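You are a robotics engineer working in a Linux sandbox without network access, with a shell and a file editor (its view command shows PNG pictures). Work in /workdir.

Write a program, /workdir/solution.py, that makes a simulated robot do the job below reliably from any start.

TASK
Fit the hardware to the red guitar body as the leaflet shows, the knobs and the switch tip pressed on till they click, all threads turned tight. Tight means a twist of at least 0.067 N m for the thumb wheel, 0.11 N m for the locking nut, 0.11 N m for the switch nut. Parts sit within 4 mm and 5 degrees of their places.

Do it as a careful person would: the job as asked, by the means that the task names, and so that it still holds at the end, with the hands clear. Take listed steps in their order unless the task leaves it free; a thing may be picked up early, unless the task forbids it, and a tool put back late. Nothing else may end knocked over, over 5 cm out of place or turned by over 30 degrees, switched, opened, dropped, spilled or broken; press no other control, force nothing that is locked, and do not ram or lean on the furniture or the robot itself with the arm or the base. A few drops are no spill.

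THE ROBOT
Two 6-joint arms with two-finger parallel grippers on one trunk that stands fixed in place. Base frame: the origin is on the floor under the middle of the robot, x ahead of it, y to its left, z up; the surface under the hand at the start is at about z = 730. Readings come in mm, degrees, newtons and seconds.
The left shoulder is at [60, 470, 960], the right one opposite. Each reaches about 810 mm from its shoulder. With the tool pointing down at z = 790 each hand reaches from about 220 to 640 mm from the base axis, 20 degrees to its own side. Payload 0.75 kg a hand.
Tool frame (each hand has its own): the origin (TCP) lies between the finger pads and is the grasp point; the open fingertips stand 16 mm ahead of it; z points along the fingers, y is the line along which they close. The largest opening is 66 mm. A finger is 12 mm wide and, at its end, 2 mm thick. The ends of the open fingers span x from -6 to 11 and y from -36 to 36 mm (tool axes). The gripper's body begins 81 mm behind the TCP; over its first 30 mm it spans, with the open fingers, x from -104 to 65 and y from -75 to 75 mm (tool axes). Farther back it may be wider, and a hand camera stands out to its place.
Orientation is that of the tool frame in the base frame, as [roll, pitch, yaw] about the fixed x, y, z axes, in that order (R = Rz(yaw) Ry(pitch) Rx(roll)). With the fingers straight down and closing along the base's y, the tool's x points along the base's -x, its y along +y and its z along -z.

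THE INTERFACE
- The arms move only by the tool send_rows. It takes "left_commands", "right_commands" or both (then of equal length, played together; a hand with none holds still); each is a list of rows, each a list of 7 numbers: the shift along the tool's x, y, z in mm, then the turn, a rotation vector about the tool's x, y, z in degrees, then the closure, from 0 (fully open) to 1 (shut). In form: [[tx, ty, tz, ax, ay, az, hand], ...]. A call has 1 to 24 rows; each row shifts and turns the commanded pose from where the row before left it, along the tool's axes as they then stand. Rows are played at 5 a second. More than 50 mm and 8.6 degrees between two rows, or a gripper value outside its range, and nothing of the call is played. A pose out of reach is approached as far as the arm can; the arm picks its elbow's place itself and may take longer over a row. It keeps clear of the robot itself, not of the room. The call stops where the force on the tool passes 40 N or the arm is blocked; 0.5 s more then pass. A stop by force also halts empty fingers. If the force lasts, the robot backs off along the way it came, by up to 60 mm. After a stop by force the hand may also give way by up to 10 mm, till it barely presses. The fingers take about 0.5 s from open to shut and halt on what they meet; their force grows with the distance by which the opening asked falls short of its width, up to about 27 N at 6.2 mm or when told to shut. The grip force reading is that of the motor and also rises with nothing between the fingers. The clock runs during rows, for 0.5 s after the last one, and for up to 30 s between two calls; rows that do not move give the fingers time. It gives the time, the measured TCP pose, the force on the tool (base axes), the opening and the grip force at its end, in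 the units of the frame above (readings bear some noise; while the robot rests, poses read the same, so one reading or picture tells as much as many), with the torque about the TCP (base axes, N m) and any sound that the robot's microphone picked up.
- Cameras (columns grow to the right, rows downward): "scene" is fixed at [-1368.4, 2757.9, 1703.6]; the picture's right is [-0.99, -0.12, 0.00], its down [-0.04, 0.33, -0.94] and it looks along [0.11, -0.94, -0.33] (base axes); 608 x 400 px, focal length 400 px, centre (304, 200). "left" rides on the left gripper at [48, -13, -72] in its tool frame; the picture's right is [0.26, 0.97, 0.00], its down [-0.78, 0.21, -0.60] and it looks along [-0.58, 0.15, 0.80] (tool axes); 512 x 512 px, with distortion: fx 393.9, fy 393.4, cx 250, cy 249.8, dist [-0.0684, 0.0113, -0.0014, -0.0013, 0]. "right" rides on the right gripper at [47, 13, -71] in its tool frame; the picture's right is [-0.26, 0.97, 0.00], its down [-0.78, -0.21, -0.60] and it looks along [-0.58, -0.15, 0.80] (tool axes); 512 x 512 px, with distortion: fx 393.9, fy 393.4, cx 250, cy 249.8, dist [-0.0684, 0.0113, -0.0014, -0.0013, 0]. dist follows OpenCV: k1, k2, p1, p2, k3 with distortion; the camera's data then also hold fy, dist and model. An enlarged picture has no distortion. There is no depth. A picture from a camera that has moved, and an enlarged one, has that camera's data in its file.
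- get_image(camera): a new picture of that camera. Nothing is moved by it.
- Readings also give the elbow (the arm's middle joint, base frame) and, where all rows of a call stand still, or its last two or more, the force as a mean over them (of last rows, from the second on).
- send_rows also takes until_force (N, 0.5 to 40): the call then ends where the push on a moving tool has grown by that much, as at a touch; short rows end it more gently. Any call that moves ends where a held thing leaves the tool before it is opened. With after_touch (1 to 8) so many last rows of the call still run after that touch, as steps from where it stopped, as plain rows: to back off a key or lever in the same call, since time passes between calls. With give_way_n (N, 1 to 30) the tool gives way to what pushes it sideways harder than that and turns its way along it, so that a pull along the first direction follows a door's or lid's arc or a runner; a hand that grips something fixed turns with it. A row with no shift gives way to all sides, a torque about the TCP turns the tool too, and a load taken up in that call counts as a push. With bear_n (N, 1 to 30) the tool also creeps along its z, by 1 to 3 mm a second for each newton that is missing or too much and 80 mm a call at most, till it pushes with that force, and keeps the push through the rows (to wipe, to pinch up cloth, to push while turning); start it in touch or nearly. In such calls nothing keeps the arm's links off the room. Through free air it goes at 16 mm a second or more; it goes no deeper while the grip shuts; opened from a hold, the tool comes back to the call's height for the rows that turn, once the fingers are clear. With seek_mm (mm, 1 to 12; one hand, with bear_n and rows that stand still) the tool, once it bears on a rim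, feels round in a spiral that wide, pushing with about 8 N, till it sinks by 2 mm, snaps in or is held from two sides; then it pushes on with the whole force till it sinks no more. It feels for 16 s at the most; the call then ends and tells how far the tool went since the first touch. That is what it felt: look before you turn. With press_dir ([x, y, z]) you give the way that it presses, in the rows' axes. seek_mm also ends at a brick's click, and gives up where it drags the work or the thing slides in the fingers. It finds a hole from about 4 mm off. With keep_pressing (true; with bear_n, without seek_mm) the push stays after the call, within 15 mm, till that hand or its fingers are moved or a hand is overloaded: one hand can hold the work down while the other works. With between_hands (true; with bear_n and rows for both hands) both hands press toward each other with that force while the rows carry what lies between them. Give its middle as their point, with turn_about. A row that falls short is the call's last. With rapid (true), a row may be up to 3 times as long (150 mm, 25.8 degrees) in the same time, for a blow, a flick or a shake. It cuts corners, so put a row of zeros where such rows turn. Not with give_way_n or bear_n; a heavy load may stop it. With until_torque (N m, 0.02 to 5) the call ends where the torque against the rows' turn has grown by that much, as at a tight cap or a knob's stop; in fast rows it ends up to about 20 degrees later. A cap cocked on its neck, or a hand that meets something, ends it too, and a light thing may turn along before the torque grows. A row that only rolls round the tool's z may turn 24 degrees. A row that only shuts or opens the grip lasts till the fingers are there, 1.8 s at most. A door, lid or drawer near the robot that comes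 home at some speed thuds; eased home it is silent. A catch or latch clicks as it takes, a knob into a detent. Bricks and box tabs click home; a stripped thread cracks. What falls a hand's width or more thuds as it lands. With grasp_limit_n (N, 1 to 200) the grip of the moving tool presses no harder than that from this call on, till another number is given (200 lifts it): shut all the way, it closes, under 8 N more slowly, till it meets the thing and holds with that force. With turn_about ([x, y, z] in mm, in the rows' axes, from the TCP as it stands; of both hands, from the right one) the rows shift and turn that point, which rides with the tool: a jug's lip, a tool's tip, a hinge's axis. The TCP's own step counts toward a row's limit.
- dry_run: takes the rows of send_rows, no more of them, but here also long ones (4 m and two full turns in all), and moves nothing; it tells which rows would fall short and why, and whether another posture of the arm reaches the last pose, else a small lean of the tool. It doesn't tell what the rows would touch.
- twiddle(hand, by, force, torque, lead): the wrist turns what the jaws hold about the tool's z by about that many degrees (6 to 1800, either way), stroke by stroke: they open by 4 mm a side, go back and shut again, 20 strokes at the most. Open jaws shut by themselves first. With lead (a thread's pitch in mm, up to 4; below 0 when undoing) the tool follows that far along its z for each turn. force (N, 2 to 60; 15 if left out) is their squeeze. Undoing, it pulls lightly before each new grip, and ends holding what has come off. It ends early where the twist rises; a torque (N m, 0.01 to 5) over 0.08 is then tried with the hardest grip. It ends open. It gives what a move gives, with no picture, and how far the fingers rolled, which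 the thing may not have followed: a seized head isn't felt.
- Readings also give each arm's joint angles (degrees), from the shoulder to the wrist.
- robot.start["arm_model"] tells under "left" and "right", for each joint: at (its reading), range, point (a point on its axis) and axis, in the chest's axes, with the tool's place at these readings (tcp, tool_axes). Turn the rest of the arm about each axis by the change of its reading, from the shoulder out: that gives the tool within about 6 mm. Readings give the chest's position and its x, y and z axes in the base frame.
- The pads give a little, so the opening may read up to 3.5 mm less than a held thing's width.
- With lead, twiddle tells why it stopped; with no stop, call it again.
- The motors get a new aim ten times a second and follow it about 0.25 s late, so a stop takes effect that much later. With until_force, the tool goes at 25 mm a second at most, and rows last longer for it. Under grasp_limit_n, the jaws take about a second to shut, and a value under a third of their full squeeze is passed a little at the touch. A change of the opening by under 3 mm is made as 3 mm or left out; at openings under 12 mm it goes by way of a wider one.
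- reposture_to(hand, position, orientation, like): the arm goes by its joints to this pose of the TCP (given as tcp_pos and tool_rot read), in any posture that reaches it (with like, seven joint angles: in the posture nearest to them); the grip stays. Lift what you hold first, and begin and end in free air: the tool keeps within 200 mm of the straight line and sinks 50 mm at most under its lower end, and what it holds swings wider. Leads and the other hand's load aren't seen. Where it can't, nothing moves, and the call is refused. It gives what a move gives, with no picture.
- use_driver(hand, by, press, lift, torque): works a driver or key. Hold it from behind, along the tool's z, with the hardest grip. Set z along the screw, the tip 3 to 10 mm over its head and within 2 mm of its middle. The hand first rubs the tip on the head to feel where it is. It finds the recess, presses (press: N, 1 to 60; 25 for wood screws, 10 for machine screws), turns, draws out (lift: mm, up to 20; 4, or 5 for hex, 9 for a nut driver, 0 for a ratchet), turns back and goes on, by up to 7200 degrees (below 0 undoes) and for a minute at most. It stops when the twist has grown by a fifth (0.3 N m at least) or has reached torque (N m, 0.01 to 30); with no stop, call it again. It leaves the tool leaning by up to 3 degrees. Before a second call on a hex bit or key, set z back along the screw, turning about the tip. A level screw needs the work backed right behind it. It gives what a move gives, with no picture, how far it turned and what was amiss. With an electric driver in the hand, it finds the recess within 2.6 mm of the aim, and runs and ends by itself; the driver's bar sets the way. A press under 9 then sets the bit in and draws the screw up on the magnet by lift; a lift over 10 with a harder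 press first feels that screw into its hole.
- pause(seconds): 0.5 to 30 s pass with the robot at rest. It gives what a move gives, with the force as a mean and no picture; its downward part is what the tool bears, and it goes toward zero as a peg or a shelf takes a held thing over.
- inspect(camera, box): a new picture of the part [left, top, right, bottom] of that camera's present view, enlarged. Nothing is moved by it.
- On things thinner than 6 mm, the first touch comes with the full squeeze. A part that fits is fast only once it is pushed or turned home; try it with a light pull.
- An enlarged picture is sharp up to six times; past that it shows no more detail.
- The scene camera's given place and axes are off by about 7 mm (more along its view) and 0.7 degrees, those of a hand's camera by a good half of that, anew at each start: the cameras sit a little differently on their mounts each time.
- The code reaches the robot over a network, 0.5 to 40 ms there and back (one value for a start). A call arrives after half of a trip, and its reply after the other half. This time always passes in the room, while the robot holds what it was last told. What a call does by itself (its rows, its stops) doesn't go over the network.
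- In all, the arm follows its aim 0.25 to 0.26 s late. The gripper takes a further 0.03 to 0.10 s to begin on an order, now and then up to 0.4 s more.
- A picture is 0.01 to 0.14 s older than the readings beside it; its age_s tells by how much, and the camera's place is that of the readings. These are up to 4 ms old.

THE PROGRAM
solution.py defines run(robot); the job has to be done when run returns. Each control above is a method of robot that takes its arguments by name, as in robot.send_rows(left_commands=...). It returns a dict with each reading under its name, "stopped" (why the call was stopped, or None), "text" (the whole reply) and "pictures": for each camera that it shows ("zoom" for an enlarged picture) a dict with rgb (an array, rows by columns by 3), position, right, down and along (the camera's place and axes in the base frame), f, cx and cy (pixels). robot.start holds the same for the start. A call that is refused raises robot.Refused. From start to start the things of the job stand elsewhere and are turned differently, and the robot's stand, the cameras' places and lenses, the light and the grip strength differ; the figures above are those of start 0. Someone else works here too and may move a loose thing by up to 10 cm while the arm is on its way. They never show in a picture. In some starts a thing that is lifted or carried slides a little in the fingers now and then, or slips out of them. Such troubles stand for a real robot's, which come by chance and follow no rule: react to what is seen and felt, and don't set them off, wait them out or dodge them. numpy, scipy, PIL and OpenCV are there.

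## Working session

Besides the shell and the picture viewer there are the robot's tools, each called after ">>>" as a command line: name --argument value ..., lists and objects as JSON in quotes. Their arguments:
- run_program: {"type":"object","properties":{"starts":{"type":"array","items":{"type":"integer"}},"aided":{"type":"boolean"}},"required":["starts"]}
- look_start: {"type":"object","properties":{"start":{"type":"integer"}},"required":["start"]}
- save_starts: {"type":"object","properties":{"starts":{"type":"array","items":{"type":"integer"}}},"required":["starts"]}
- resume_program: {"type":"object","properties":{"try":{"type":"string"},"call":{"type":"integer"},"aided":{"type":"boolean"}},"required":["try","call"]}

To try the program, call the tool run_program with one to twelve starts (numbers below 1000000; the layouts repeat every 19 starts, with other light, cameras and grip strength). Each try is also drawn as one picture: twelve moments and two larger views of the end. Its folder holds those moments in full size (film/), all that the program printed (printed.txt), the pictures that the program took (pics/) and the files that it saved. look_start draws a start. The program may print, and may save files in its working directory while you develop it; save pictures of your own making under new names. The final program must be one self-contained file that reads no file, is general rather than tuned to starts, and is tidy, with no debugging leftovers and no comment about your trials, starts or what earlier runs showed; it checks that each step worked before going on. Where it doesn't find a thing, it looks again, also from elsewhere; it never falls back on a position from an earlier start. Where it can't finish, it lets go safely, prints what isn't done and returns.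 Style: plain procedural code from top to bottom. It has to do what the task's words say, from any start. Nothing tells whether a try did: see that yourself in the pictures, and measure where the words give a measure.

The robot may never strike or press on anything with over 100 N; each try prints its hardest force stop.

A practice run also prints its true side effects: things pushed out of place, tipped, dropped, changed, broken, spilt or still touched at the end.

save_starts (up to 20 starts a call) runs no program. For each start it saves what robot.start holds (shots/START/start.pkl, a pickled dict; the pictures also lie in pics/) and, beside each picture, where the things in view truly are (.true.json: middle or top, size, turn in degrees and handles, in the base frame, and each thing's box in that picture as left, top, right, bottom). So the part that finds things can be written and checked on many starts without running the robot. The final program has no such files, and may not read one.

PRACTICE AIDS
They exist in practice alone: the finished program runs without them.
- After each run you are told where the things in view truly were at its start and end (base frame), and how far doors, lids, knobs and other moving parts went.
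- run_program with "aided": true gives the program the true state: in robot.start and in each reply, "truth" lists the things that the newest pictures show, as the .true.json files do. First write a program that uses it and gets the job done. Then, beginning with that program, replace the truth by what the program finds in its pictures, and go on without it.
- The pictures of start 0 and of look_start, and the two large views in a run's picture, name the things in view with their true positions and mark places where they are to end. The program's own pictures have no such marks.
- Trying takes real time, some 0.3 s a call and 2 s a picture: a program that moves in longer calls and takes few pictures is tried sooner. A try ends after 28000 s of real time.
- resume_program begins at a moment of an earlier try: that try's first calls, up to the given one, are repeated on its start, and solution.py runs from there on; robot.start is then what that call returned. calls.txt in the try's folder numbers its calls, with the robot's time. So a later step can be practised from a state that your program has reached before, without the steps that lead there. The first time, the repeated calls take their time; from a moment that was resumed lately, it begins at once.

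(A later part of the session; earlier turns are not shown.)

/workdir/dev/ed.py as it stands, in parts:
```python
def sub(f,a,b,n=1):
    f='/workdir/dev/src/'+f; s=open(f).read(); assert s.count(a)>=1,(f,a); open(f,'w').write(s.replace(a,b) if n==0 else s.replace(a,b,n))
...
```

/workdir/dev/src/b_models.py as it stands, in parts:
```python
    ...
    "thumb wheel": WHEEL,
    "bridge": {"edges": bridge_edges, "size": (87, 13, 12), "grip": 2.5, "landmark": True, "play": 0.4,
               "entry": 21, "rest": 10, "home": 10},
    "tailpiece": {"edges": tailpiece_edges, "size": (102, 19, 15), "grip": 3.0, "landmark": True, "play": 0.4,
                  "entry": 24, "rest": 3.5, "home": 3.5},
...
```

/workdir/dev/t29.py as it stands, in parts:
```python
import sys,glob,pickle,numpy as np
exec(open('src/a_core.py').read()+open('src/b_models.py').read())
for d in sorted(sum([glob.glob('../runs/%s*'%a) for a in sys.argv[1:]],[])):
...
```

```bash
cd /workdir/dev; cat src/f_pick.py src/d_find.py
```

```text
# ------------------------------------------------------------------ finding and picking parts

def is_round(part):
    length, width, _ = KINDS[part["kind"]]["size"]
    return length == width


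def part_pieces(part):
    """The corners of the convex pieces that make up the part."""
    kind = KINDS[part["kind"]]
    x, y, z = kind["size"]
    if is_round(part):
        return [np.vstack([circle(0, 0, height, x / 2, ANY, 12)[:, :3] for height in (0, z)])]
    box = np.array([(i / 2, j / 2, k) for i in (-1, 1) for j in (-1, 1) for k in (0, 1)])
    if "window" not in kind:
        return [box * [x, y, z]]
    corners = np.vstack([box * [x, y, z], box * [*kind["window"], z]])
    return [corners[side * corners[:, axis] > 0] for axis in (0, 1) for side in (-1, 1)]


def behind_held(view):
    """The view without the part that the hand holds."""
    view = {**view, "mask": view["mask"].copy()}
    part = ARMS[view["hand"]]["holds"]
    for corners in part_pieces(part) if part else ():
        cover(view, apply(view["tool"] @ part["in_tool"], corners))
    return view


def colour_agrees(view, part, pose):
    """Tells a gold knob from a black one."""
    kind = KINDS[part["kind"]]
    if "gold" not in kind:
        return True
    top = apply(pose, circle(0, 0, kind["size"][2], 7, ANY)[:, :3])
    red, _, blue = np.median(sample(view["image"], project(view, view["camera"], top[None]))[0], 0)
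    return (red - blue > 45 or red > 190) == kind["gold"]


def fit_part(view, part, guesses, spread):
    """The best fit of the part's edges from any of the guesses, and the share of them that match."""
    fits = [fit(view, KINDS[part["kind"]]["edges"], guess, spread, (9, 7, 5, 3, 2, 2)) for guess in guesses]
    best = max(fits, key=lambda found: found["share"] * found["count"])
    return best["pose"], best["share"] * (best["count"] > 12)


def spot_lying(view, part, reach):
    """Finds the part near where it was last seen.  Its height is changed only where the picture asks for it."""
    guesses, turn = [part["pose"]], 0.1 if is_round(part) else 3
    if reach:
        rows = KINDS[part["kind"]]["edges"](apply(inv(part["pose"]), view["camera"][:3, 3]))
        guesses += [pose for _, pose in scan(view, rows, part["pose"], reach, [0] if is_round(part) else range(-6, 7, 2), 1.0, 2)]
    pose, share = fit_part(view, part, guesses, [0.1, 0.1, turn, 3, 3, 0.01])
    other, other_share = fit_part(view, part, guesses, [turn / 3, turn / 3, turn, 3, 3, 3])
    if other_share > share + (0.15 if is_round(part) else 0.05):
        pose, share = other, other_share
    if share < 0.55:
        return False
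    part["pose"] = levelled(pose, pose[2, 3])
    return True


def support(point):
    """The height of what lies under a point."""
    body = WORLD["body"]["pose"]
    x, y, _ = apply(inv(body), [*point[:2], BODY_Z])
    if cv2.pointPolygonTest(np.float32(BODY_OUTLINE), (x, y), False) > 0:
        return apply(body, [x, y, 0])[2]
    on_board = (np.abs(apply(inv(WORLD["board"]["pose"]), [*point[:2], BOARD_Z])[:2]) < BOARD_HALF).all()
    return BOARD_Z if on_board else BENCH_Z


def whereabouts(part):
    return WORLD["board"]["pose"] @ level(*part["slot"]) if part["slot"] else part["pose"]


def search(view, part, point, reach):
    """Looks for the part on its holder, on its place and lying round a point; tells whether it was found."""
    kind, best = KINDS[part["kind"]], None
    refit(view, "body")
    for other in PARTS:
        if other["fitted"] and is_round(other) and is_round(part) and other["spot"] != part["spot"]:
            cover(view, apply(place_of(other, KINDS[other["kind"]]["home"]), *part_pieces(other)))
    others = [place_of(other, 0) if other["fitted"] else whereabouts(other) for other in PARTS
              if other is not part and (other["fitted"] or other["slot"])]
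    guesses = [(seated_pose(part), None, 4, 0.15)]
    if part["holder"]:
        guesses.append((WORLD["board"]["pose"] @ level(*part["holder"]), part["holder"], 1, 0.08))
    for z in {round(support(point + r * unit(a)), -1) for r in (0, reach / 2, reach) for a in range(0, 360, 30)}:
        around = level(*point[:2], z)
        rows = kind["edges"](apply(inv(around), view["camera"][:3, 3]))
        for _, guess in scan(view, rows, around, reach, [0] if is_round(part) else range(-88, 91, 4), 1.5, 6):
            height = support(guess[:3, 3])
            if abs(height - z) < 6 and all(norm((other - guess)[:2, 3]) > 8 for other in others):
                guesses.append((levelled(guess, height), None, 1, 0))
    for guess, slot, doubt, bonus in guesses:
        spread = [0.3, 0.3, 0.1, 3, 3, doubt] if is_round(part) else [0.3 * doubt, doubt, 3, 3, 3, doubt]
        found = fit(view, kind["edges"], guess, spread, (7, 5, 3, 2, 2))
        as_guessed = norm(difference(guess, found["pose"])[3:] / [doubt ** 0.5, doubt ** 0.5, doubt]) < 2.5
        share = found["share"] + bonus * as_guessed
        if (found["count"] > 0.7 * len(rows) and share > (best[0] if best else 0.8)
                and colour_agrees(view, part, found["pose"])):
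            best = share, found["pose"], slot if as_guessed else None
    if best:
        part["pose"], part["slot"] = levelled(best[1], best[1][2, 3]), best[2]
    return best is not None


def find_part(part):
    """Looks for a part round the place where it was last known to be, from one side after another."""
    last = whereabouts(part)[:3, 3]
    hand = "left" if last[1] > 100 else "right"
    yaw = outward(hand, last)
    park(OTHER[hand])
    ARMS[hand]["opening"] = FULL_OPENING
    for swing, ahead, aside in ((0, 0, 0), (40, 0, 70), (-40, 0, -70), (15, 90, 0), (-15, -90, 0)):
        point = last + ahead * unit(yaw) + aside * unit(yaw + 90)
        point[2] = support(point)
        lean = np.interp(norm(point[:2] - SHOULDER[hand]), [480, 680], [0, 25])
        travel(hand, viewpoint(hand, point, 300, yaw + swing, lean))
        if search(look(hand), part, point, 150):
            return True
    return False


def grasp_pose(part, yaw, lean, along):
    """The tool pose that has the part between the pads; a long part far away is taken by its near half."""
    kind = KINDS[part["kind"]]
    pad = 1.3 if "twist" in kind else 3.0
    grip = kind["grip"] if part["slot"] else max(kind["grip"], 0.3 if kind["size"][2] > 4 else -0.7)
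    middle = (max(grip, 0) + kind["size"][2]) / 2
    slant = np.radians(lean)
    depth = FINGER_END - (middle - grip - (8.3 - pad) * np.sin(slant)) / np.cos(slant)
    along = 0 if is_round(part) else along - 1.5 * max(lean - 25, 0)
    return pointing(apply(part["pose"], [along, 0, middle]), yaw, lean, depth) @ level(-pad, 0, 0)


def obstacles(part):
    """Points on all that is known to stand higher than what the part lies on."""
    body = np.vstack([body_edges(np.array([0, 0, 500.0])), polygon(BODY_OUTLINE, 0, ANY, 3)])
    points = [apply(WORLD["body"]["pose"], body[:, :3]), *part["felt"],
              apply(WORLD["board"]["pose"], rectangle(*BOARD_HALF, 0, ANY, 6)[:, :3])]
    for other in PARTS:
        if other["holder"] and other["holder"][2]:
            x, y, z = other["holder"]
            stub = circle(0, 0, z + 4, 4, ANY) if is_round(other) else rectangle(34, 18, z + 4, ANY)
            points.append(apply(WORLD["board"]["pose"] @ level(x, y, 0), stub[:, :3]))
        if other is not part and (other["fitted"] or other["seen"]):
            pose = place_of(other, KINDS[other["kind"]]["home"]) if other["fitted"] else whereabouts(other)
            x, y, z = KINDS[other["kind"]]["size"]
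            top = circle(0, 0, z, x / 2, ANY) if is_round(other) else rectangle(x / 2, y / 2, z, ANY)
            points.append(apply(pose, top[:, :3]))
    points = np.vstack(points)
    return points[points[:, 2] > part["pose"][2, 3] + 2]


def plan_grasp(hand, part):
    """Yaw, lean, shift along the part and opening with which the hand reaches it and keeps clear of its neighbours."""
    things, width, plans = obstacles(part), KINDS[part["kind"]]["size"][1], []
    cramped = is_round(part) and part["pose"][0, 3] < 245
    for change in range(-80, 81, 20):
        yaw = facing(hand, part["pose"][:3, 3]) + change if is_round(part) else heading(part["pose"])
        lean, along = 0, change / 4
        while lean < 47 and stretch(hand, grasp_pose(part, yaw, lean, along)) > np.interp(lean, [18, 35], [572, 587]):
            lean += 1
        pose = grasp_pose(part, yaw, lean, along)
        x, y, z = apply(inv(pose), things).T
        up = FINGER_END - z
        for room in (22, 14, 8):
            opening = min(width + room, FULL_OPENING)
            gaps = np.max([-up, -1.6 - 0.36 * up - x, x - 8.3 - 0.2 * up,
                           width / 2 - np.abs(y), np.abs(y) - opening / 2 - 2 - 0.44 * up], axis=0)
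            merit = gaps.min(initial=3) - (0.2 if cramped else 0.02) * abs(change) + 0.06 * room - 0.04 * lean
            plans.append((merit - past_wall(pose) - max(stretch(hand, pose) - 587, 0), yaw, lean, along, opening))
    return max(plans)[1:]


def check_hold(view, part):
    """Tells whether the part is between the fingers, and notes where the picture shows it."""
    if ARMS[view["hand"]]["holds"] is not part:
        return False
    guess = view["tool"] @ part["in_tool"]
    swivel = KINDS[part["kind"]].get("swivel", 0.5 if is_round(part) else 3)
    loose = [0.3, 2 * swivel, 0.1, 4, 1, 3]
    pose, share = fit_part(view, part, [guess], [0.3, swivel, 0.1 if is_round(part) else 1, 3, 1, 0.1])
    if share < (0.6 if is_round(part) else 0.75):
        slid = fit_part(view, part, [guess @ level(x, 0, z) for x in (0, -4, 4) for z in (0, -4, 4)], loose)
        pose, share = slid if slid[1] > max(share + 0.12, 0.78) else (pose, share)
    elif abs(difference(guess, pose)[3]) > 1.2:
        pose, share = fit_part(view, part, [pose], loose)
    if share > 0.6:
        part["in_tool"] = inv(view["tool"]) @ pose
    return True


def take_hold(hand, part):
    """Shuts the fingers on the part where it lies; tells whether they have it."""
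    arm = ARMS[hand]
    yaw, lean, along, arm["opening"] = plan_grasp(hand, part)
    part["pose"] = level(*part["pose"][:3, 3], yaw)
    travel(hand, within_reach(hand, raised(grasp_pose(part, yaw, lean, along), 50)))
    for height, reach in ((7, 14), (0, 0), (None, 0)):
        view = look(hand)
        board_stands = not (part["slot"] and reach) or refit(view, "board")
        if reach:
            part["pose"] = level(*whereabouts(part)[:3, 3], yaw)
        if not board_stands or not spot_lying(view, part, reach):
            rise(hand, 45)
            return False
        if height is not None:
            goal = raised(grasp_pose(part, heading(part["pose"]), lean, along), height)
            if not settle(hand, goal, 3.0 if height else 0.9) and (tool_pose(hand) - goal)[2, 3] > 2.5:
                tips = [(3.3, side * (arm["opening"] / 2 + 1), FINGER_END) for side in (-1, 1)]
                part["felt"].append(apply(tool_pose(hand), tips))
                rise(hand, 45)
                return False
    ease(hand, 0.4)
    set_opening(hand, 0, grasp_limit_n=200)
    part["in_tool"] = inv(tool_pose(hand)) @ part["pose"]
    part["in_tool"][1, 3] = 0
    if not gripping(hand, part):
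        let_go(hand, part)
        return False
    part["slot"], arm["holds"] = None, part
    return True


def pick(hand, part):
    """Takes the part up from where it lies; tells whether the hand has it."""
    if not take_hold(hand, part):
        return False
    rise(hand, 35)
    return check_hold(look(hand), part)


# ------------------------------------------------------------------ finding the body and the board

# Hand, the spot on the thing that it looks at, distance, yaw and lean.
SURVEY = {
    "board": [("right", (0, 0), 320, 0, 0), ("right", (-50, 0), 260, 0, 0), ("right", (-70, 30), 200, 60, 0),
              ("right", (-60, -30), 200, -50, 0), ("right", (40, 0), 220, 0, 15)],
    "body": [("right", (-20, -70), 280, 40, 0), ("right", (-20, -90), 210, 85, 0), ("right", (-20, -80), 210, 10, 10),
             ("left", (-40, 20), 300, -30, 0), ("left", (-60, 50), 220, 10, 0), ("left", (-60, 30), 220, -80, 0),
             ("left", (-20, 10), 200, -45, 20)],
    "body near": [("right", (0, 0), 190, 30, 0), ("right", (-70, 40), 190, 75, 0), ("right", (-40, -90), 190, 45, 0),
                  ("left", (-30, 40), 210, -70, 0), ("left", (-30, 30), 230, -25, 10)],
}


def sight(view, name, reach, swing, doubt=12):
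    """Searches a view for the body or the board, and files what it finds; tells whether it did."""
    thing, best = WORLD[name], None
    around = levelled(thing["pose"], thing["z"])
    rows = thing["edges"](apply(inv(around), view["camera"][:3, 3]))
    for layer in [rows[rows[:, 2] < 5]] if name == "body" else [rows[rows[:, 2] > 8][::2], rows[rows[:, 2] == 0]]:
        for _, guess in scan(view, layer, around, reach, range(-swing, swing + 1, 3), 2.5, 3) if len(layer) else ():
            found = fit(view, thing["edges"], guess, [1.5, 1.5, 4, 10, 10, 6], (12, 9, 7, 5, 4, 3, 2, 2))
            if found["count"] > min(90, 0.6 * len(rows)) and found["share"] > (best["share"] if best else 0.62):
                best = found
    if best:
        note_sighting(view, name, best, doubt)
    return best is not None


def survey(name, round_name):
    """Looks at the body or the board from several sides, which also shows the arms' errors."""
    seen = []
    for hand, spot, distance, yaw, lean in SURVEY[round_name]:
        if name == "body":
            park(OTHER[hand])
        travel(hand, viewpoint(hand, apply(WORLD[name]["pose"], [*spot, 0]), distance, yaw, lean))
        view = look(hand)
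        if (seen and sight(view, name, 50, 9)) or sight(view, name, 150, 36):
            seen.append(hand)
    return all(seen.count(hand) >= 2 for hand, *_ in SURVEY[round_name])


def find_again(hand, name):
    """Finds the body or the board anew, as it may have been moved; tells whether it was seen."""
    thing = WORLD[name]
    park(OTHER[hand])
    ARMS[hand]["opening"] = FULL_OPENING
    for spot, distance, swing in (((-30, -10), 280, 0), ((-40, 30), 320, 35), ((-20, -40), 320, -35)):
        point = apply(thing["pose"], [*spot, 0])
        travel(hand, viewpoint(hand, point, distance, outward(hand, point) + swing, 10))
        if sight(look(hand), name, 140, 36, 4):
            return True
    return False


def refit(view, name):
    """Moves the body or the board to where a close view shows it; False if the view speaks against it."""
    thing, view, fits = WORLD[name], behind_held(view), []
    guess = nudge(stand_of(thing), difference(stand_of(thing), thing["pose"]) * [0, 0, 1, 1, 1, 0])
    for x, y in ((0, 0), (5, 0), (-5, 0), (0, 5), (0, -5), (10, 0), (-10, 0), (0, 10), (0, -10)):
        fits.append(fit(view, thing["edges"], guess @ level(x, y, 0), [0.3, 0.3, 0.7, 4, 4, 1.5], (14, 10, 7, 5, 4, 3, 2, 2)))
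        if fits[0]["share"] > 0.78 or fits[0]["count"] < 40:
            break
    found = max(fits, key=lambda found: found["share"] + 0.04 * (found is fits[0]))
    if found["count"] >= max(12, 6 * norm((found["pose"] - guess)[:2, 3])) and found["share"] > 0.55:
        thing["pose"] = found["pose"]
        return True
    return found["count"] < 12
```

```bash
cd /workdir/dev; cat > /tmp/e.py <<'EOF'
from ed import *
sub('b_models.py','"size": (87, 13, 12), "grip": 2.5','"size": (87, 13, 12), "grip": 1.8')
sub('b_models.py','"size": (102, 19, 15), "grip": 3.0','"size": (102, 19, 15), "grip": 2.0')
EOF
cat ed.py; cp /tmp/e.py e_tmp.py; python3 e_tmp.py; rm e_tmp.py; grep -n '"grip"' src/b_models.py | head -20; cp -r src src_4; ./build.sh x0.py; wc ../solution.py; ls ../runs | tail -40 | tr '\n' ' '
```

```text
def sub(f,a,b,n=1):
    f='/workdir/dev/src/'+f; s=open(f).read(); assert s.count(a)>=1,(f,a); open(f,'w').write(s.replace(a,b) if n==0 else s.replace(a,b,n))
def fn(f,name,new):
    """replace a whole top-level function"""
    import re
    f='/workdir/dev/src/'+f; s=open(f).read(); m=re.search(r'^def %s\(.*?(?=\n\n\n|\Z)'%name,s,re.S|re.M); assert m,name
    tail='\n' if m.end()==len(s) else ''
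    open(f,'w').write(s[:m.start()]+new.strip('\n')+tail+s[m.end():])
176:WHEEL = {"edges": wheel_edges, "size": (19, 19, 5), "grip": -2.0, "entry": 21, "rest": 8, "home": 5.4,
178:PICKUP = {"size": (84, 38, 25), "grip": 16.5, "entry": 0, "rest": -14, "home": -14, "landmark": True, "play": 2}
179:KNOB = {"edges": knob_edges, "size": (26, 26, 16), "grip": 4.0, "entry": 16, "rest": 4.3, "home": 3,
183:    "bridge": {"edges": bridge_edges, "size": (87, 13, 12), "grip": 1.8, "landmark": True, "play": 0.4,
185:    "tailpiece": {"edges": tailpiece_edges, "size": (102, 19, 15), "grip": 2.0, "landmark": True, "play": 0.4,
187:    "tipped bridge": {"edges": side_face_edges(43.3, 4.5, 13), "size": (87, 12, 13), "grip": 5.5, "rest": 0, "home": 0},
188:    "tipped tailpiece": {"edges": side_face_edges(51, 5.5, 19), "size": (102, 15, 19), "grip": 8.5, "rest": 0, "home": 0},
189:    "locking nut": {"edges": locking_nut_edges, "size": (17, 17, 13.5), "grip": 2.5, "turning": 6, "landmark": True,
193:    "switch washer": {"edges": washer_edges, "size": (35, 35, 2.3), "grip": -2.0,
195:    "pickup ring": {"edges": ring_edges, "size": (94, 47, 7), "window": (71, 39), "grip": 1.5,
197:    "switch nut": {"edges": switch_nut_edges, "size": (20, 20, 8), "grip": 1.5, "landmark": True,
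201:    "switch tip": {"edges": tip_edges, "size": (11, 11, 20), "grip": 7.0, "swivel": 8,
 1798 10953 84245 ../solution.py
050_start11 050_start12 050_start14 050_start15 050_start17 050_start18 050_start2 050_start3 050_start6 051_start12 051_start14 051_start15 052_start14 053_start12 053_start14 053_start18 053_start19 053_start20 053_start23 053_start24 053_start26 053_start27 053_start28 053_start32 053_start35 054_start12 054_start19 054_start20 054_start23 054_start27 054_start41 054_start43 054_start45 054_start49 054_start53 054_start55 054_start56 055_start27 055_start45 055_start53 
```

>>> run_program --starts '[12,20,27,45,53,55,59,61,63,66,68,71]' --aided true

```text
start 12: the program ran to its end; ended at 1831 s after 1244 calls; force stops 0; side effects: none; picture: runs/056_start12/film.png
truly, at the start (base frame, mm): open-coil pickup middle [476.0, 263.0, 742.0], turned -88.0 degrees; pickup ring middle [575.0, -355.0, 749.0], turned -80.0 degrees; covered pickup middle [500.0, 342.0, 742.0], turned -69.0 degrees; pickup ring middle [593.0, -453.0, 749.0], turned -80.0 degrees; guitar bridge middle [655.0, 254.0, 736.0], turned -93.0 degrees; tailpiece middle [701.0, 319.0, 737.0], turned -120.0 degrees; switch washer middle [483.0, -351.0, 748.0], turned -80.0 degrees; thumb wheel middle [422.0, -348.0, 749.0], turned -80.0 degrees; locking nut middle [441.0, -458.0, 746.0], turned -80.0 degrees; thumb wheel middle [431.0, -403.0, 749.0], turned -80.0 degrees; locking nut middle [451.0, -513.0, 746.0], turned -80.0 degrees; volume knob middle [363.0, -358.0, 747.0], turned -80.0 degrees; volume knob middle [382.0, -468.0, 747.0], turned -80.0 degrees; tone knob middle [372.0, -413.0, 747.0], turned -80.0 degrees; tone knob middle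 [392.0, -523.0, 747.0], turned -80.0 degrees; switch nut middle [495.0, -420.0, 751.0], turned -80.0 degrees
truly, at the end (base frame, mm): covered pickup middle [386.0, -192.0, 777.0], turned -78.0 degrees; pickup ring middle [386.0, -193.0, 782.0], turned -78.0 degrees; tailpiece middle [349.0, -13.0, 790.0], turned -79.0 degrees; locking nut middle [388.0, -5.0, 801.0], turned -43.0 degrees; valve middle [453.0, 475.0, 779.0], turned -90.0 degrees; parts board middle [494.0, -420.0, 740.0], turned -80.0 degrees; valve holder middle [453.0, 475.0, 739.0], turned -90.0 degrees; guitar body middle [364.0, -94.0, 769.0], turned -78.0 degrees; scrap tray middle [583.0, 460.0, 746.0], turned -90.0 degrees; burnt valve middle [486.0, 644.0, 833.0], turned -90.0 degrees; valve cage middle [486.0, 690.0, 855.0], turned -90.0 degrees; valve middle [486.0, 702.0, 833.0], turned -90.0 degrees
All parts are fitted.

start 20: the program ran to its end; ended at 1706 s after 1161 calls; force stops 0; side effects: none; picture: runs/056_start20/film.png
truly, at the start (base frame, mm): open-coil pickup middle [457.0, 289.0, 742.0], turned -76.0 degrees; pickup ring middle [597.0, -354.0, 749.0], turned -75.0 degrees; covered pickup middle [340.0, 271.0, 742.0], turned -114.0 degrees; pickup ring middle [624.0, -450.0, 749.0], turned -75.0 degrees; guitar bridge middle [590.0, 253.0, 736.0], turned -97.0 degrees; tailpiece middle [652.0, 321.0, 737.0], turned -116.0 degrees; switch washer middle [505.0, -358.0, 748.0], turned -75.0 degrees; thumb wheel middle [443.0, -361.0, 749.0], turned -75.0 degrees; locking nut middle [473.0, -469.0, 746.0], turned -75.0 degrees; thumb wheel middle [458.0, -415.0, 749.0], turned -75.0 degrees; locking nut middle [488.0, -523.0, 746.0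], turned -75.0 degrees; volume knob middle [386.0, -377.0, 747.0], turned -75.0 degrees; volume knob middle [415.0, -485.0, 747.0], turned -75.0 degrees; tone knob middle [401.0, -431.0, 747.0], turned -75.0 degrees; tone knob middle [430.0, -539.0, 747.0], turned -75.0 degrees; switch nut middle [524.0, -426.0, 751.0], turned -75.0 degrees
truly, at the end (base frame, mm): covered pickup middle [385.0, -190.0, 777.0], turned -77.0 degrees; pickup ring middle [385.0, -191.0, 782.0], turned -77.0 degrees; tailpiece middle [346.0, -12.0, 790.0], turned -77.0 degrees; locking nut middle [385.0, -3.0, 800.0], turned -37.0 degrees; valve middle [453.0, 475.0, 779.0], turned -90.0 degrees; valve holder middle [453.0, 475.0, 739.0], turned -90.0 degrees; parts board middle [522.0, -426.0, 740.0], turned -75.0 degrees; guitar body middle [363.0, -92.0, 769.0], turned -77.0 degrees; scrap tray middle [583.0, 460.0, 746.0], turned -90.0 degrees; burnt valve middle [486.0, 644.0, 833.0], turned -90.0 degrees; valve cage middle [486.0, 690.0, 855.0], turned -90.0 degrees; valve middle [486.0, 702.0, 833.0], turned -90.0 degrees
All parts are fitted.

start 27: the program ran to its end; ended at 1692 s after 1156 calls; force stops 0; side effects: none; picture: runs/056_start27/film.png
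truly, at the start (base frame, mm): open-coil pickup middle [498.0, 273.0, 742.0], turned -93.0 degrees; pickup ring middle [663.0, -393.0, 749.0], turned -99.0 degrees; covered pickup middle [377.0, 324.0, 742.0], turned -81.0 degrees; pickup ring middle [648.0, -492.0, 749.0], turned -99.0 degrees; guitar bridge middle [619.0, 256.0, 736.0], turned -88.0 degrees; tailpiece middle [597.0, 335.0, 737.0], turned -84.0 degrees; switch washer middle [577.0, -359.0, 748.0], turned -99.0 degrees; thumb wheel middle [520.0, -336.0, 749.0], turned -99.0 degrees; locking nut middle [503.0, -447.0, 746.0], turned -99.0 degrees; thumb wheel middle [512.0, -391.0, 749.0], turned -99.0 degrees; locking nut middle [494.0, -502.0, 746.0], turned -99.0 degrees; volume knob middle [461.0, -327.0, 747.0], turned -99.0 degrees; volume knob middle [444.0, -437.0, 747.0], turned -99.0 degrees; tone knob middle [452.0, -382.0, 747.0], turned -99.0 degrees; tone knob middle [435.0, -493.0, 747.0], turned -99.0 degrees; switch nut middle [567.0, -428.0, 751.0], turned -99.0 degrees
truly, at the end (base frame, mm): covered pickup middle [384.0, -192.0, 777.0], turned -78.0 degrees; pickup ring middle [384.0, -192.0, 782.0], turned -78.0 degrees; tailpiece middle [346.0, -12.0, 790.0], turned -78.0 degrees; locking nut middle [386.0, -5.0, 801.0], turned -60.0 degrees; valve middle [453.0, 475.0, 779.0], turned -90.0 degrees; valve holder middle [453.0, 475.0, 739.0], turned -90.0 degrees; guitar body middle [362.0, -93.0, 769.0], turned -78.0 degrees; parts board middle [566.0, -428.0, 740.0], turned -99.0 degrees; scrap tray middle [583.0, 460.0, 746.0], turned -90.0 degrees; valve cage middle [486.0, 690.0, 855.0], turned -90.0 degrees
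All parts are fitted.

start 45: the program ran to its end; ended at 1116 s after 746 calls; force stops 0; side effects: none; picture: runs/056_start45/film.png
truly, at the start (base frame, mm): open-coil pickup middle [415.0, 256.0, 742.0], turned -75.0 degrees; pickup ring middle [642.0, -364.0, 749.0], turned -81.0 degrees; covered pickup middle [390.0, 346.0, 742.0], turned -59.0 degrees; pickup ring middle [658.0, -462.0, 749.0], turned -81.0 degrees; guitar bridge middle [522.0, 258.0, 736.0], turned -66.0 degrees; tailpiece middle [715.0, 299.0, 737.0], turned -101.0 degrees; switch washer middle [550.0, -359.0, 748.0], turned -81.0 degrees; thumb wheel middle [488.0, -355.0, 749.0], turned -81.0 degrees; locking nut middle [507.0, -465.0, 746.0], turned -81.0 degrees; thumb wheel middle [497.0, -410.0, 749.0], turned -81.0 degrees; locking nut middle [516.0, -520.0, 746.0], turned -81.0 degrees; volume knob middle [429.0, -365.0, 747.0], turned -81.0 degrees; volume knob middle [447.0, -475.0, 747.0], turned -81.0 degrees; tone knob middle [438.0, -420.0, 747.0], turned -81.0 degrees; tone knob middle [456.0, -530.0, 747.0], turned -81.0 degrees; switch nut middle [561.0, -428.0, 751.0], turned -81.0 degrees
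truly, at the end (base frame, mm): pickup ring middle [641.0, -364.0, 749.0], turned -81.0 degrees; covered pickup middle [337.0, 405.0, 742.0], turned 138.0 degrees; pickup ring middle [658.0, -462.0, 749.0], turned -81.0 degrees; switch washer middle [549.0, -359.0, 748.0], turned -81.0 degrees; volume knob middle [428.0, -365.0, 747.0], turned -81.0 degrees; volume knob middle [447.0, -475.0, 747.0], turned -81.0 degrees; tone knob middle [438.0, -420.0, 747.0], turned -81.0 degrees; tone knob middle [456.0, -530.0, 747.0], turned -81.0 degrees; switch nut middle [561.0, -428.0, 751.0], turned -81.0 degrees; switch tip middle [571.0, -492.0, 749.0], turned -81.0 degrees; valve middle [453.0, 475.0, 779.0], turned -90.0 degrees; valve holder middle [453.0, 475.0, 739.0], turned -90.0 degrees; parts board middle [561.0, -428.0, 740.0], turned -81.0 degrees; guitar body middle [368.0, -83.0, 769.0], turned -77.0 degrees; scrap tray middle [583.0, 460.0, 746.0], turned -90.0 degrees; valve cage middle [486.0, 690.0, 855.0], turned -90.0 degrees
Not done: covered pickup, switch washer, pickup ring, pickup ring, switch nut, volume knob, volume knob, tone knob, tone knob, switch tip

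start 53: the program crashed; ended at 1647 s after 1132 calls; force stops 0; side effects: none; picture: runs/056_start53/film.png
truly, at the start (base frame, mm): open-coil pickup middle [396.0, 250.0, 742.0], turned -71.0 degrees; pickup ring middle [683.0, -352.0, 749.0], turned -82.0 degrees; covered pickup middle [474.0, 344.0, 742.0], turned -86.0 degrees; pickup ring middle [696.0, -451.0, 749.0], turned -82.0 degrees; tailpiece middle [634.0, 345.0, 737.0], turned -57.0 degrees; switch washer middle [591.0, -345.0, 748.0], turned -82.0 degrees; thumb wheel middle [529.0, -339.0, 749.0], turned -82.0 degrees; locking nut middle [545.0, -450.0, 746.0], turned -82.0 degrees; thumb wheel middle [537.0, -395.0, 749.0], turned -82.0 degrees; locking nut middle [553.0, -506.0, 746.0], turned -82.0 degrees; volume knob middle [470.0, -348.0, 747.0], turned -82.0 degrees; volume knob middle [485.0, -459.0, 747.0], turned -82.0 degrees; tone knob middle [478.0, -403.0, 747.0], turned -82.0 degrees; tone knob middle [493.0, -514.0, 747.0], turned -82.0 degrees; switch nut middle [600.0, -414.0, 751.0], turned -82.0 degrees; switch tip middle [609.0, -479.0, 749.0], turned -82.0 degrees
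truly, at the end (base frame, mm): covered pickup middle [399.0, -176.0, 778.0], turned -75.0 degrees; tailpiece middle [354.0, 0.0, 790.0], turned -76.0 degrees; locking nut middle [393.0, 10.0, 801.0], turned -62.0 degrees; switch tip middle [609.0, -479.0, 749.0], turned -82.0 degrees; parts board middle [600.0, -414.0, 740.0], turned -82.0 degrees; valve middle [453.0, 475.0, 779.0], turned -90.0 degrees; valve holder middle [453.0, 475.0, 739.0], turned -90.0 degrees; scrap tray middle [583.0, 460.0, 746.0], turned -90.0 degrees; burnt valve middle [486.0, 644.0, 833.0], turned -90.0 degrees; valve cage middle [486.0, 690.0, 855.0], turned -90.0 degrees; valve middle [486.0, 702.0, 833.0], turned -90.0 degrees; guitar body middle [374.0, -80.0, 770.0], turned -75.0 degrees
Traceback (most recent call last):
  File "solution.py", line 1704, in run
    part["fitted"] = install(part)
                     ~~~~~~~^^^^^^
  File "solution.py", line 1774, in g
    t = time.process_time(); n = DEV["n"]; r = f(*a, **k)
                                               ~^^^^^^^^^
  File "solution.py", line 1675, in install
    if not (part["seen"] or find_part(part) or set_upright(part)):
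                            ~~~~~~~~~^^^^^^
  File "solution.py", line 1774, in g
    t = time.process_time(); n = DEV["n"]; r = f(*a, **k)
                                               ~^^^^^^^^^
  File "solution.py", line 1183, in find_part
    if search(look(hand), part, point, 150):
       ~~~~~~^^^^^^^^^^^^^^^^^^^^^^^^^^^^^^
  File "solution.py", line 1145, in search
    cover(view, apply(place_of(other, KINDS[other["kind"]]["home"]), *part_pieces(other)))
    ~~~~~^^^^^^^^^^^^^^^^^^^^^^^^^^^^^^^^^^^^^^^^^^^^^^^^^^^^^^^^^^^^^^^^^^^^^^^^^^^^^^^^^
  File "solution.py", line 783, in cover
    cv2.fillConvexPoly(view["mask"], hull, 1)
    ~~~~~~~~~~~~~~~~~~^^^^^^^^^^^^^^^^^^^^^^^
cv2.error: OpenCV(4.12.0) /io/opencv/modules/imgproc/src/drawing.cpp:2404: error: (-215:Assertion failed) points.checkVector(2, CV_32S) >= 0 in function 'fillConvexPoly'

start 55: the program ran to its end; ended at 766 s after 508 calls; force stops 0; side effects: none; picture: runs/056_start55/film.png
truly, at the start (base frame, mm): open-coil pickup middle [374.0, 248.0, 742.0], turned -98.0 degrees; pickup ring middle [610.0, -420.0, 749.0], turned -110.0 degrees; covered pickup middle [445.0, 360.0, 742.0], turned -70.0 degrees; pickup ring middle [576.0, -514.0, 749.0], turned -110.0 degrees; guitar bridge middle [527.0, 254.0, 736.0], turned -95.0 degrees; tailpiece middle [738.0, 315.0, 737.0], turned -111.0 degrees; switch washer middle [533.0, -370.0, 748.0], turned -110.0 degrees; thumb wheel middle [481.0, -336.0, 749.0], turned -110.0 degrees; locking nut middle [442.0, -441.0, 746.0], turned -110.0 degrees; thumb wheel middle [462.0, -388.0, 749.0], turned -110.0 degrees; locking nut middle [423.0, -493.0, 746.0], turned -110.0 degrees; volume knob middle [425.0, -315.0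, 747.0], turned -110.0 degrees; volume knob middle [386.0, -420.0, 747.0], turned -110.0 degrees; tone knob middle [406.0, -368.0, 747.0], turned -110.0 degrees; tone knob middle [367.0, -473.0, 747.0], turned -110.0 degrees; switch nut middle [508.0, -435.0, 751.0], turned -110.0 degrees
truly, at the end (base frame, mm): open-coil pickup middle [374.0, 248.0, 742.0], turned -98.0 degrees; pickup ring middle [609.0, -420.0, 749.0], turned -110.0 degrees; covered pickup middle [445.0, 360.0, 742.0], turned -70.0 degrees; pickup ring middle [575.0, -513.0, 749.0], turned -110.0 degrees; tailpiece middle [481.0, 145.0, 741.0], turned 33.0 degrees; switch washer middle [531.0, -370.0, 748.0], turned -110.0 degrees; locking nut middle [441.0, -441.0, 746.0], turned -110.0 degrees; locking nut middle [422.0, -494.0, 746.0], turned -110.0 degrees; volume knob middle [423.0, -316.0, 747.0], turned -110.0 degrees; volume knob middle [385.0, -421.0, 747.0], turned -110.0 degrees; tone knob middle [404.0, -368.0, 747.0], turned -110.0 degrees; tone knob middle [366.0, -474.0, 747.0], turned -110.0 degrees; switch nut middle [507.0, -436.0, 751.0], turned -110.0 degrees; switch tip middle [485.0, -497.0, 749.0], turned -110.0 degrees; guitar body middle [361.0, -89.0, 769.0], turned -81.0 degrees; parts board middle [507.0, -436.0, 740.0], turned -110.0 degrees
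Not done: tailpiece, locking nut, locking nut, open-coil pickup, covered pickup, switch washer, pickup ring, pickup ring, switch nut, volume knob, volume knob, tone knob, tone knob, switch tip

start 59: the program ran to its end; ended at 1782 s after 1233 calls; force stops 0; side effects: none; picture: runs/056_start59/film.png
truly, at the start (base frame, mm): open-coil pickup middle [387.0, 272.0, 742.0], turned -66.0 degrees; pickup ring middle [698.0, -396.0, 749.0], turned -104.0 degrees; covered pickup middle [426.0, 352.0, 742.0], turned -80.0 degrees; pickup ring middle [675.0, -493.0, 749.0], turned -104.0 degrees; guitar bridge middle [701.0, 261.0, 736.0], turned -66.0 degrees; tailpiece middle [684.0, 344.0, 737.0], turned -95.0 degrees; switch washer middle [615.0, -356.0, 748.0], turned -104.0 degrees; thumb wheel middle [560.0, -328.0, 749.0], turned -104.0 degrees; locking nut middle [534.0, -437.0, 746.0], turned -104.0 degrees; thumb wheel middle [547.0, -383.0, 749.0], turned -104.0 degrees; locking nut middle [521.0, -491.0, 746.0], turned -104.0 degrees; volume knob middle [502.0, -314.0, 747.0], turned -104.0 degrees; volume knob middle [476.0, -423.0, 747.0], turned -104.0 degrees; tone knob middle [489.0, -368.0, 747.0], turned -104.0 degrees; tone knob middle [463.0, -477.0, 747.0], turned -104.0 degrees; switch nut middle [599.0, -424.0, 751.0], turned -104.0 degrees
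truly, at the end (base frame, mm): open-coil pickup middle [367.0, -102.0, 777.0], turned -78.0 degrees; pickup ring middle [366.0, -102.0, 782.0], turned -78.0 degrees; covered pickup middle [386.0, -192.0, 777.0], turned -78.0 degrees; pickup ring middle [386.0, -191.0, 782.0], turned -78.0 degrees; guitar bridge middle [357.0, -58.0, 794.0], turned -79.0 degrees; tailpiece middle [348.0, -13.0, 790.0], turned -78.0 degrees; switch washer middle [299.0, -184.0, 778.0], turned -66.0 degrees; locking nut middle [388.0, -5.0, 801.0], turned -87.0 degrees; locking nut middle [308.0, -22.0, 799.0], turned -58.0 degrees; volume knob middle [265.0, -66.0, 787.0], turned -109.0 degrees; volume knob middle [222.0, -34.0, 787.0], turned -109.0 degrees; tone knob middle [257.0, 10.0, 787.0], turned -89.0 degrees; tone knob middle [218.0, 41.0, 787.0], turned -105.0 degrees; valve middle [453.0, 475.0, 779.0], turned -90.0 degrees; valve holder middle [453.0, 475.0, 739.0], turned -90.0 degrees; guitar body middle [364.0, -94.0, 769.0], turned -78.0 degrees
All parts are fitted.

start 61: the program ran to its end; ended at 1890 s after 1280 calls; force stops 2, the hardest at 40 N; side effects: none; picture: runs/056_start61/film.png
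truly, at the start (base frame, mm): open-coil pickup middle [418.0, 263.0, 742.0], turned -75.0 degrees; pickup ring middle [621.0, -431.0, 749.0], turned -114.0 degrees; covered pickup middle [460.0, 329.0, 742.0], turned -87.0 degrees; pickup ring middle [581.0, -523.0, 749.0], turned -114.0 degrees; guitar bridge middle [719.0, 266.0, 736.0], turned -71.0 degrees; tailpiece middle [606.0, 302.0, 737.0], turned -98.0 degrees; switch washer middle [546.0, -377.0, 748.0], turned -114.0 degrees; thumb wheel middle [497.0, -340.0, 749.0], turned -114.0 degrees; locking nut middle [452.0, -443.0, 746.0], turned -114.0 degrees; thumb wheel middle [475.0, -391.0, 749.0], turned -114.0 degrees; locking nut middle [430.0, -494.0, 746.0], turned -114.0 degrees; volume knob middle [442.0, -316.0, 747.0], turned -114.0 degrees; volume knob middle [397.0, -419.0, 747.0], turned -114.0 degrees; tone knob middle [420.0, -367.0, 747.0], turned -114.0 degrees; tone knob middle [375.0, -470.0, 747.0], turned -114.0 degrees; switch nut middle [518.0, -441.0, 751.0], turned -114.0 degrees
truly, at the end (base frame, mm): covered pickup middle [396.0, -189.0, 778.0], turned -75.0 degrees; pickup ring middle [396.0, -189.0, 783.0], turned -75.0 degrees; tailpiece middle [348.0, -14.0, 790.0], turned -75.0 degrees; locking nut middle [387.0, -3.0, 801.0], turned -71.0 degrees; valve middle [453.0, 475.0, 779.0], turned -90.0 degrees; valve holder middle [453.0, 475.0, 739.0], turned -90.0 degrees; parts board middle [514.0, -444.0, 740.0], turned -113.0 degrees; guitar body middle [369.0, -93.0, 769.0], turned -75.0 degrees; scrap tray middle [583.0, 460.0, 746.0], turned -90.0 degrees; valve cage middle [486.0, 690.0, 855.0], turned -90.0 degrees
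All parts are fitted.

start 63: the program ran to its end; ended at 1951 s after 1313 calls; force stops 0; side effects: none; picture: runs/056_start63/film.png
truly, at the start (base frame, mm): open-coil pickup middle [498.0, 245.0, 742.0], turned -79.0 degrees; pickup ring middle [635.0, -379.0, 749.0], turned -84.0 degrees; covered pickup middle [496.0, 328.0, 742.0], turned -98.0 degrees; pickup ring middle [645.0, -479.0, 749.0], turned -84.0 degrees; guitar bridge middle [676.0, 243.0, 736.0], turned -70.0 degrees; tailpiece middle [690.0, 343.0, 737.0], turned -123.0 degrees; switch washer middle [544.0, -369.0, 748.0], turned -84.0 degrees; thumb wheel middle [483.0, -361.0, 749.0], turned -84.0 degrees; locking nut middle [494.0, -472.0, 746.0], turned -84.0 degrees; thumb wheel middle [488.0, -416.0, 749.0], turned -84.0 degrees; locking nut middle [500.0, -528.0, 746.0], turned -84.0 degrees; volume knob middle [423.0, -367.0, 747.0], turned -84.0 degrees; volume knob middle [434.0, -478.0, 747.0], turned -84.0 degrees; tone knob middle [429.0, -422.0, 747.0], turned -84.0 degrees; tone knob middle [440.0, -534.0, 747.0], turned -84.0 degrees; switch nut middle [551.0, -438.0, 751.0], turned -84.0 degrees
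truly, at the end (base frame, mm): covered pickup middle [377.0, -188.0, 777.0], turned -79.0 degrees; pickup ring middle [378.0, -188.0, 782.0], turned -79.0 degrees; tailpiece middle [341.0, -11.0, 789.0], turned -79.0 degrees; locking nut middle [381.0, -3.0, 800.0], turned -81.0 degrees; valve middle [453.0, 475.0, 779.0], turned -90.0 degrees; valve holder middle [453.0, 475.0, 739.0], turned -90.0 degrees; guitar body middle [357.0, -91.0, 769.0], turned -79.0 degrees; parts board middle [550.0, -438.0, 740.0], turned -84.0 degrees; scrap tray middle [583.0, 460.0, 746.0], turned -90.0 degrees; valve cage middle [486.0, 690.0, 855.0], turned -90.0 degrees
All parts are fitted.

start 66: the program ran to its end; ended at 1659 s after 1138 calls; force stops 0; side effects: none; picture: runs/056_start66/film.png
truly, at the start (base frame, mm): open-coil pickup middle [501.0, 291.0, 742.0], turned -77.0 degrees; pickup ring middle [582.0, -377.0, 749.0], turned -82.0 degrees; covered pickup middle [378.0, 318.0, 742.0], turned -96.0 degrees; pickup ring middle [596.0, -476.0, 749.0], turned -82.0 degrees; guitar bridge middle [596.0, 237.0, 736.0], turned -94.0 degrees; tailpiece middle [581.0, 348.0, 737.0], turned -89.0 degrees; thumb wheel middle [428.0, -365.0, 749.0], turned -82.0 degrees; locking nut middle [445.0, -476.0, 746.0], turned -82.0 degrees; thumb wheel middle [437.0, -420.0, 749.0], turned -82.0 degrees; locking nut middle [453.0, -531.0, 746.0], turned -82.0 degrees; volume knob middle [369.0, -374.0, 747.0], turned -82.0 degrees; volume knob middle [385.0, -484.0, 747.0], turned -82.0 degrees; tone knob middle [377.0, -429.0, 747.0], turned -82.0 degrees; tone knob middle [393.0, -540.0, 747.0], turned -82.0 degrees; switch nut middle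 [500.0, -440.0, 751.0], turned -82.0 degrees; switch tip middle [509.0, -504.0, 749.0], turned -82.0 degrees
truly, at the end (base frame, mm): covered pickup middle [380.0, -190.0, 777.0], turned -81.0 degrees; pickup ring middle [380.0, -191.0, 782.0], turned -81.0 degrees; tailpiece middle [353.0, -9.0, 790.0], turned -82.0 degrees; locking nut middle [394.0, -4.0, 801.0], turned -56.0 degrees; valve middle [453.0, 475.0, 779.0], turned -90.0 degrees; valve holder middle [453.0, 475.0, 739.0], turned -90.0 degrees; parts board middle [499.0, -440.0, 740.0], turned -82.0 degrees; guitar body middle [365.0, -91.0, 769.0], turned -82.0 degrees; scrap tray middle [583.0, 460.0, 746.0], turned -90.0 degrees; valve cage middle [486.0, 690.0, 855.0], turned -90.0 degrees
All parts are fitted.

start 68: the program ran to its end; ended at 1678 s after 1180 calls; force stops 0; side effects: none; picture: runs/056_start68/film.png
truly, at the start (base frame, mm): open-coil pickup middle [475.0, 265.0, 742.0], turned -84.0 degrees; pickup ring middle [622.0, -417.0, 749.0], turned -108.0 degrees; covered pickup middle [420.0, 343.0, 742.0], turned -123.0 degrees; pickup ring middle [592.0, -512.0, 749.0], turned -108.0 degrees; guitar bridge middle [600.0, 264.0, 736.0], turned -79.0 degrees; tailpiece middle [539.0, 341.0, 737.0], turned -87.0 degrees; switch washer middle [542.0, -370.0, 748.0], turned -108.0 degrees; thumb wheel middle [489.0, -339.0, 749.0], turned -108.0 degrees; locking nut middle [456.0, -446.0, 746.0], turned -108.0 degrees; thumb wheel middle [472.0, -392.0, 749.0], turned -108.0 degrees; locking nut middle [439.0, -499.0, 746.0], turned -108.0 degrees; volume knob middle [432.0, -321.0, 747.0], turned -108.0 degrees; volume knob middle [398.0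, -428.0, 747.0], turned -108.0 degrees; tone knob middle [415.0, -374.0, 747.0], turned -108.0 degrees; tone knob middle [382.0, -481.0, 747.0], turned -108.0 degrees; switch nut middle [521.0, -437.0, 751.0], turned -108.0 degrees
truly, at the end (base frame, mm): covered pickup middle [384.0, -186.0, 777.0], turned -79.0 degrees; pickup ring middle [384.0, -185.0, 782.0], turned -79.0 degrees; tailpiece middle [350.0, -7.0, 790.0], turned -79.0 degrees; locking nut middle [389.0, 0.0, 801.0], turned -96.0 degrees; valve middle [453.0, 475.0, 779.0], turned -90.0 degrees; valve holder middle [453.0, 475.0, 739.0], turned -90.0 degrees; parts board middle [519.0, -438.0, 740.0], turned -107.0 degrees; guitar body middle [364.0, -88.0, 769.0], turned -79.0 degrees; scrap tray middle [583.0, 460.0, 746.0], turned -90.0 degrees; burnt valve middle [486.0, 644.0, 833.0], turned -90.0 degrees; valve cage middle [486.0, 690.0, 855.0], turned -90.0 degrees; valve middle [486.0, 702.0, 833.0], turned -90.0 degrees
All parts are fitted.

start 71: the program ran to its end; ended at 1659 s after 1140 calls; force stops 1, the hardest at 40 N; side effects: none; picture: runs/056_start71/film.png
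truly, at the start (base frame, mm): open-coil pickup middle [506.0, 263.0, 742.0], turned -91.0 degrees; pickup ring middle [665.0, -342.0, 749.0], turned -87.0 degrees; covered pickup middle [475.0, 334.0, 742.0], turned -107.0 degrees; pickup ring middle [670.0, -442.0, 749.0], turned -87.0 degrees; guitar bridge middle [642.0, 250.0, 736.0], turned -88.0 degrees; tailpiece middle [641.0, 298.0, 737.0], turned -81.0 degrees; locking nut middle [519.0, -429.0, 746.0], turned -87.0 degrees; thumb wheel middle [516.0, -373.0, 749.0], turned -87.0 degrees; locking nut middle [523.0, -485.0, 746.0], turned -87.0 degrees; volume knob middle [453.0, -321.0, 747.0], turned -87.0 degrees; volume knob middle [460.0, -432.0, 747.0], turned -87.0 degrees; tone knob middle [463.0, -488.0, 747.0], turned -87.0 degrees; switch nut middle [578.0, -397.0, 751.0], turned -87.0 degrees; switch tip middle [581.0, -462.0, 749.0], turned -87.0 degrees; guitar body middle [557.0, -30.0, 770.0], turned -90.0 degrees; parts board middle [578.0, -397.0, 740.0], turned -87.0 degrees
truly, at the end (base frame, mm): covered pickup middle [414.0, -176.0, 778.0], turned -70.0 degrees; pickup ring middle [413.0, -176.0, 783.0], turned -70.0 degrees; tailpiece middle [353.0, -4.0, 790.0], turned -70.0 degrees; switch washer middle [327.0, -180.0, 779.0], turned -55.0 degrees; locking nut middle [391.0, 9.0, 801.0], turned -63.0 degrees; valve middle [453.0, 475.0, 779.0], turned -90.0 degrees; valve holder middle [453.0, 475.0, 739.0], turned -90.0 degrees; guitar body middle [380.0, -82.0, 770.0], turned -70.0 degrees; parts board middle [575.0, -398.0, 740.0], turned -86.0 degrees; scrap tray middle [583.0, 460.0, 746.0], turned -90.0 degrees; valve cage middle [486.0, 690.0, 855.0], turned -90.0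 degrees
All parts are fitted.
```

```bash
cd /workdir/dev; python3 summ.py 056 2>&1 | cut -c1-900 | head -70; grep -n "def cover" -A14 src/c_arm.py
```

```text
056_start12  
056_start20  
056_start27 2:brg[SLIP302 pick-303] 6:opu[SLIP678 seat-678] 
056_start45 2:brg[pick-277] 7:cpu FAIL[SLIP735 put_down-735 find-745 set_upright-745] 
056_start53 5:lnut[pick-521 again+523 find+527] 6:opu[SLIP680 pick-681] ['pick-1128', 'again+1130']
056_start55 2:brg[SLIP300 seat-300 find-310 R343 R346 pick-350 R351 R354 pick-358 R359 R362] 3:tail FAIL[R397 R399 R401 R403 R405 R406 pick-406 R407 R409 R426 R428 R435 pick-437 R438 R440 R442 +43] ['R508']
056_start59 2:brg[SLIP283 pick-284 R301] 3:tail[SLIP425 pick-426] 9:ring[SLIP879 seat-880 find+882] 
056_start61 4:lnut[run_down-554 SLIP555 fasten-557 find+560] 6:opu[F759 again+763 F772 again+776] 
056_start63 4:lnut[seat-516 R520] 8:wsh[seat-924 find+926] 
056_start66  
056_start68 2:brg[pick-276] 
056_start71 6:opu[again+656 F665 again+669] 
250:def cover(view, points):
251-    """Masks out the convex thing with these corners."""
252-    ahead = (points - view["camera"][:3, 3]) @ view["camera"][:3, 2] > 3
253-    pixels = np.int32(np.clip(project(view, view["camera"], points[ahead]), -5000, 5000))
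254-    hull = cv2.convexHull(pixels)
255-    cv2.fillConvexPoly(view["mask"], hull, 1)
256-    cv2.polylines(view["mask"], [hull], True, 1, 6)
257-
258-
259-def look(hand, fingers_too=False):
260-    arm = ARMS[hand]
261-    picture = WORLD["robot"].get_image(camera=hand)["pictures"][hand]
262-    view = {key: picture[key] for key in ("f", "fy", "cx", "cy", "dist")}
263-    view.update(hand=hand, read=read_pose(hand), basis=error_basis(hand, read_joints(hand)),
264-                tool=tool_pose(hand), opening=WORLD["reply"][hand + "_opening"],
```

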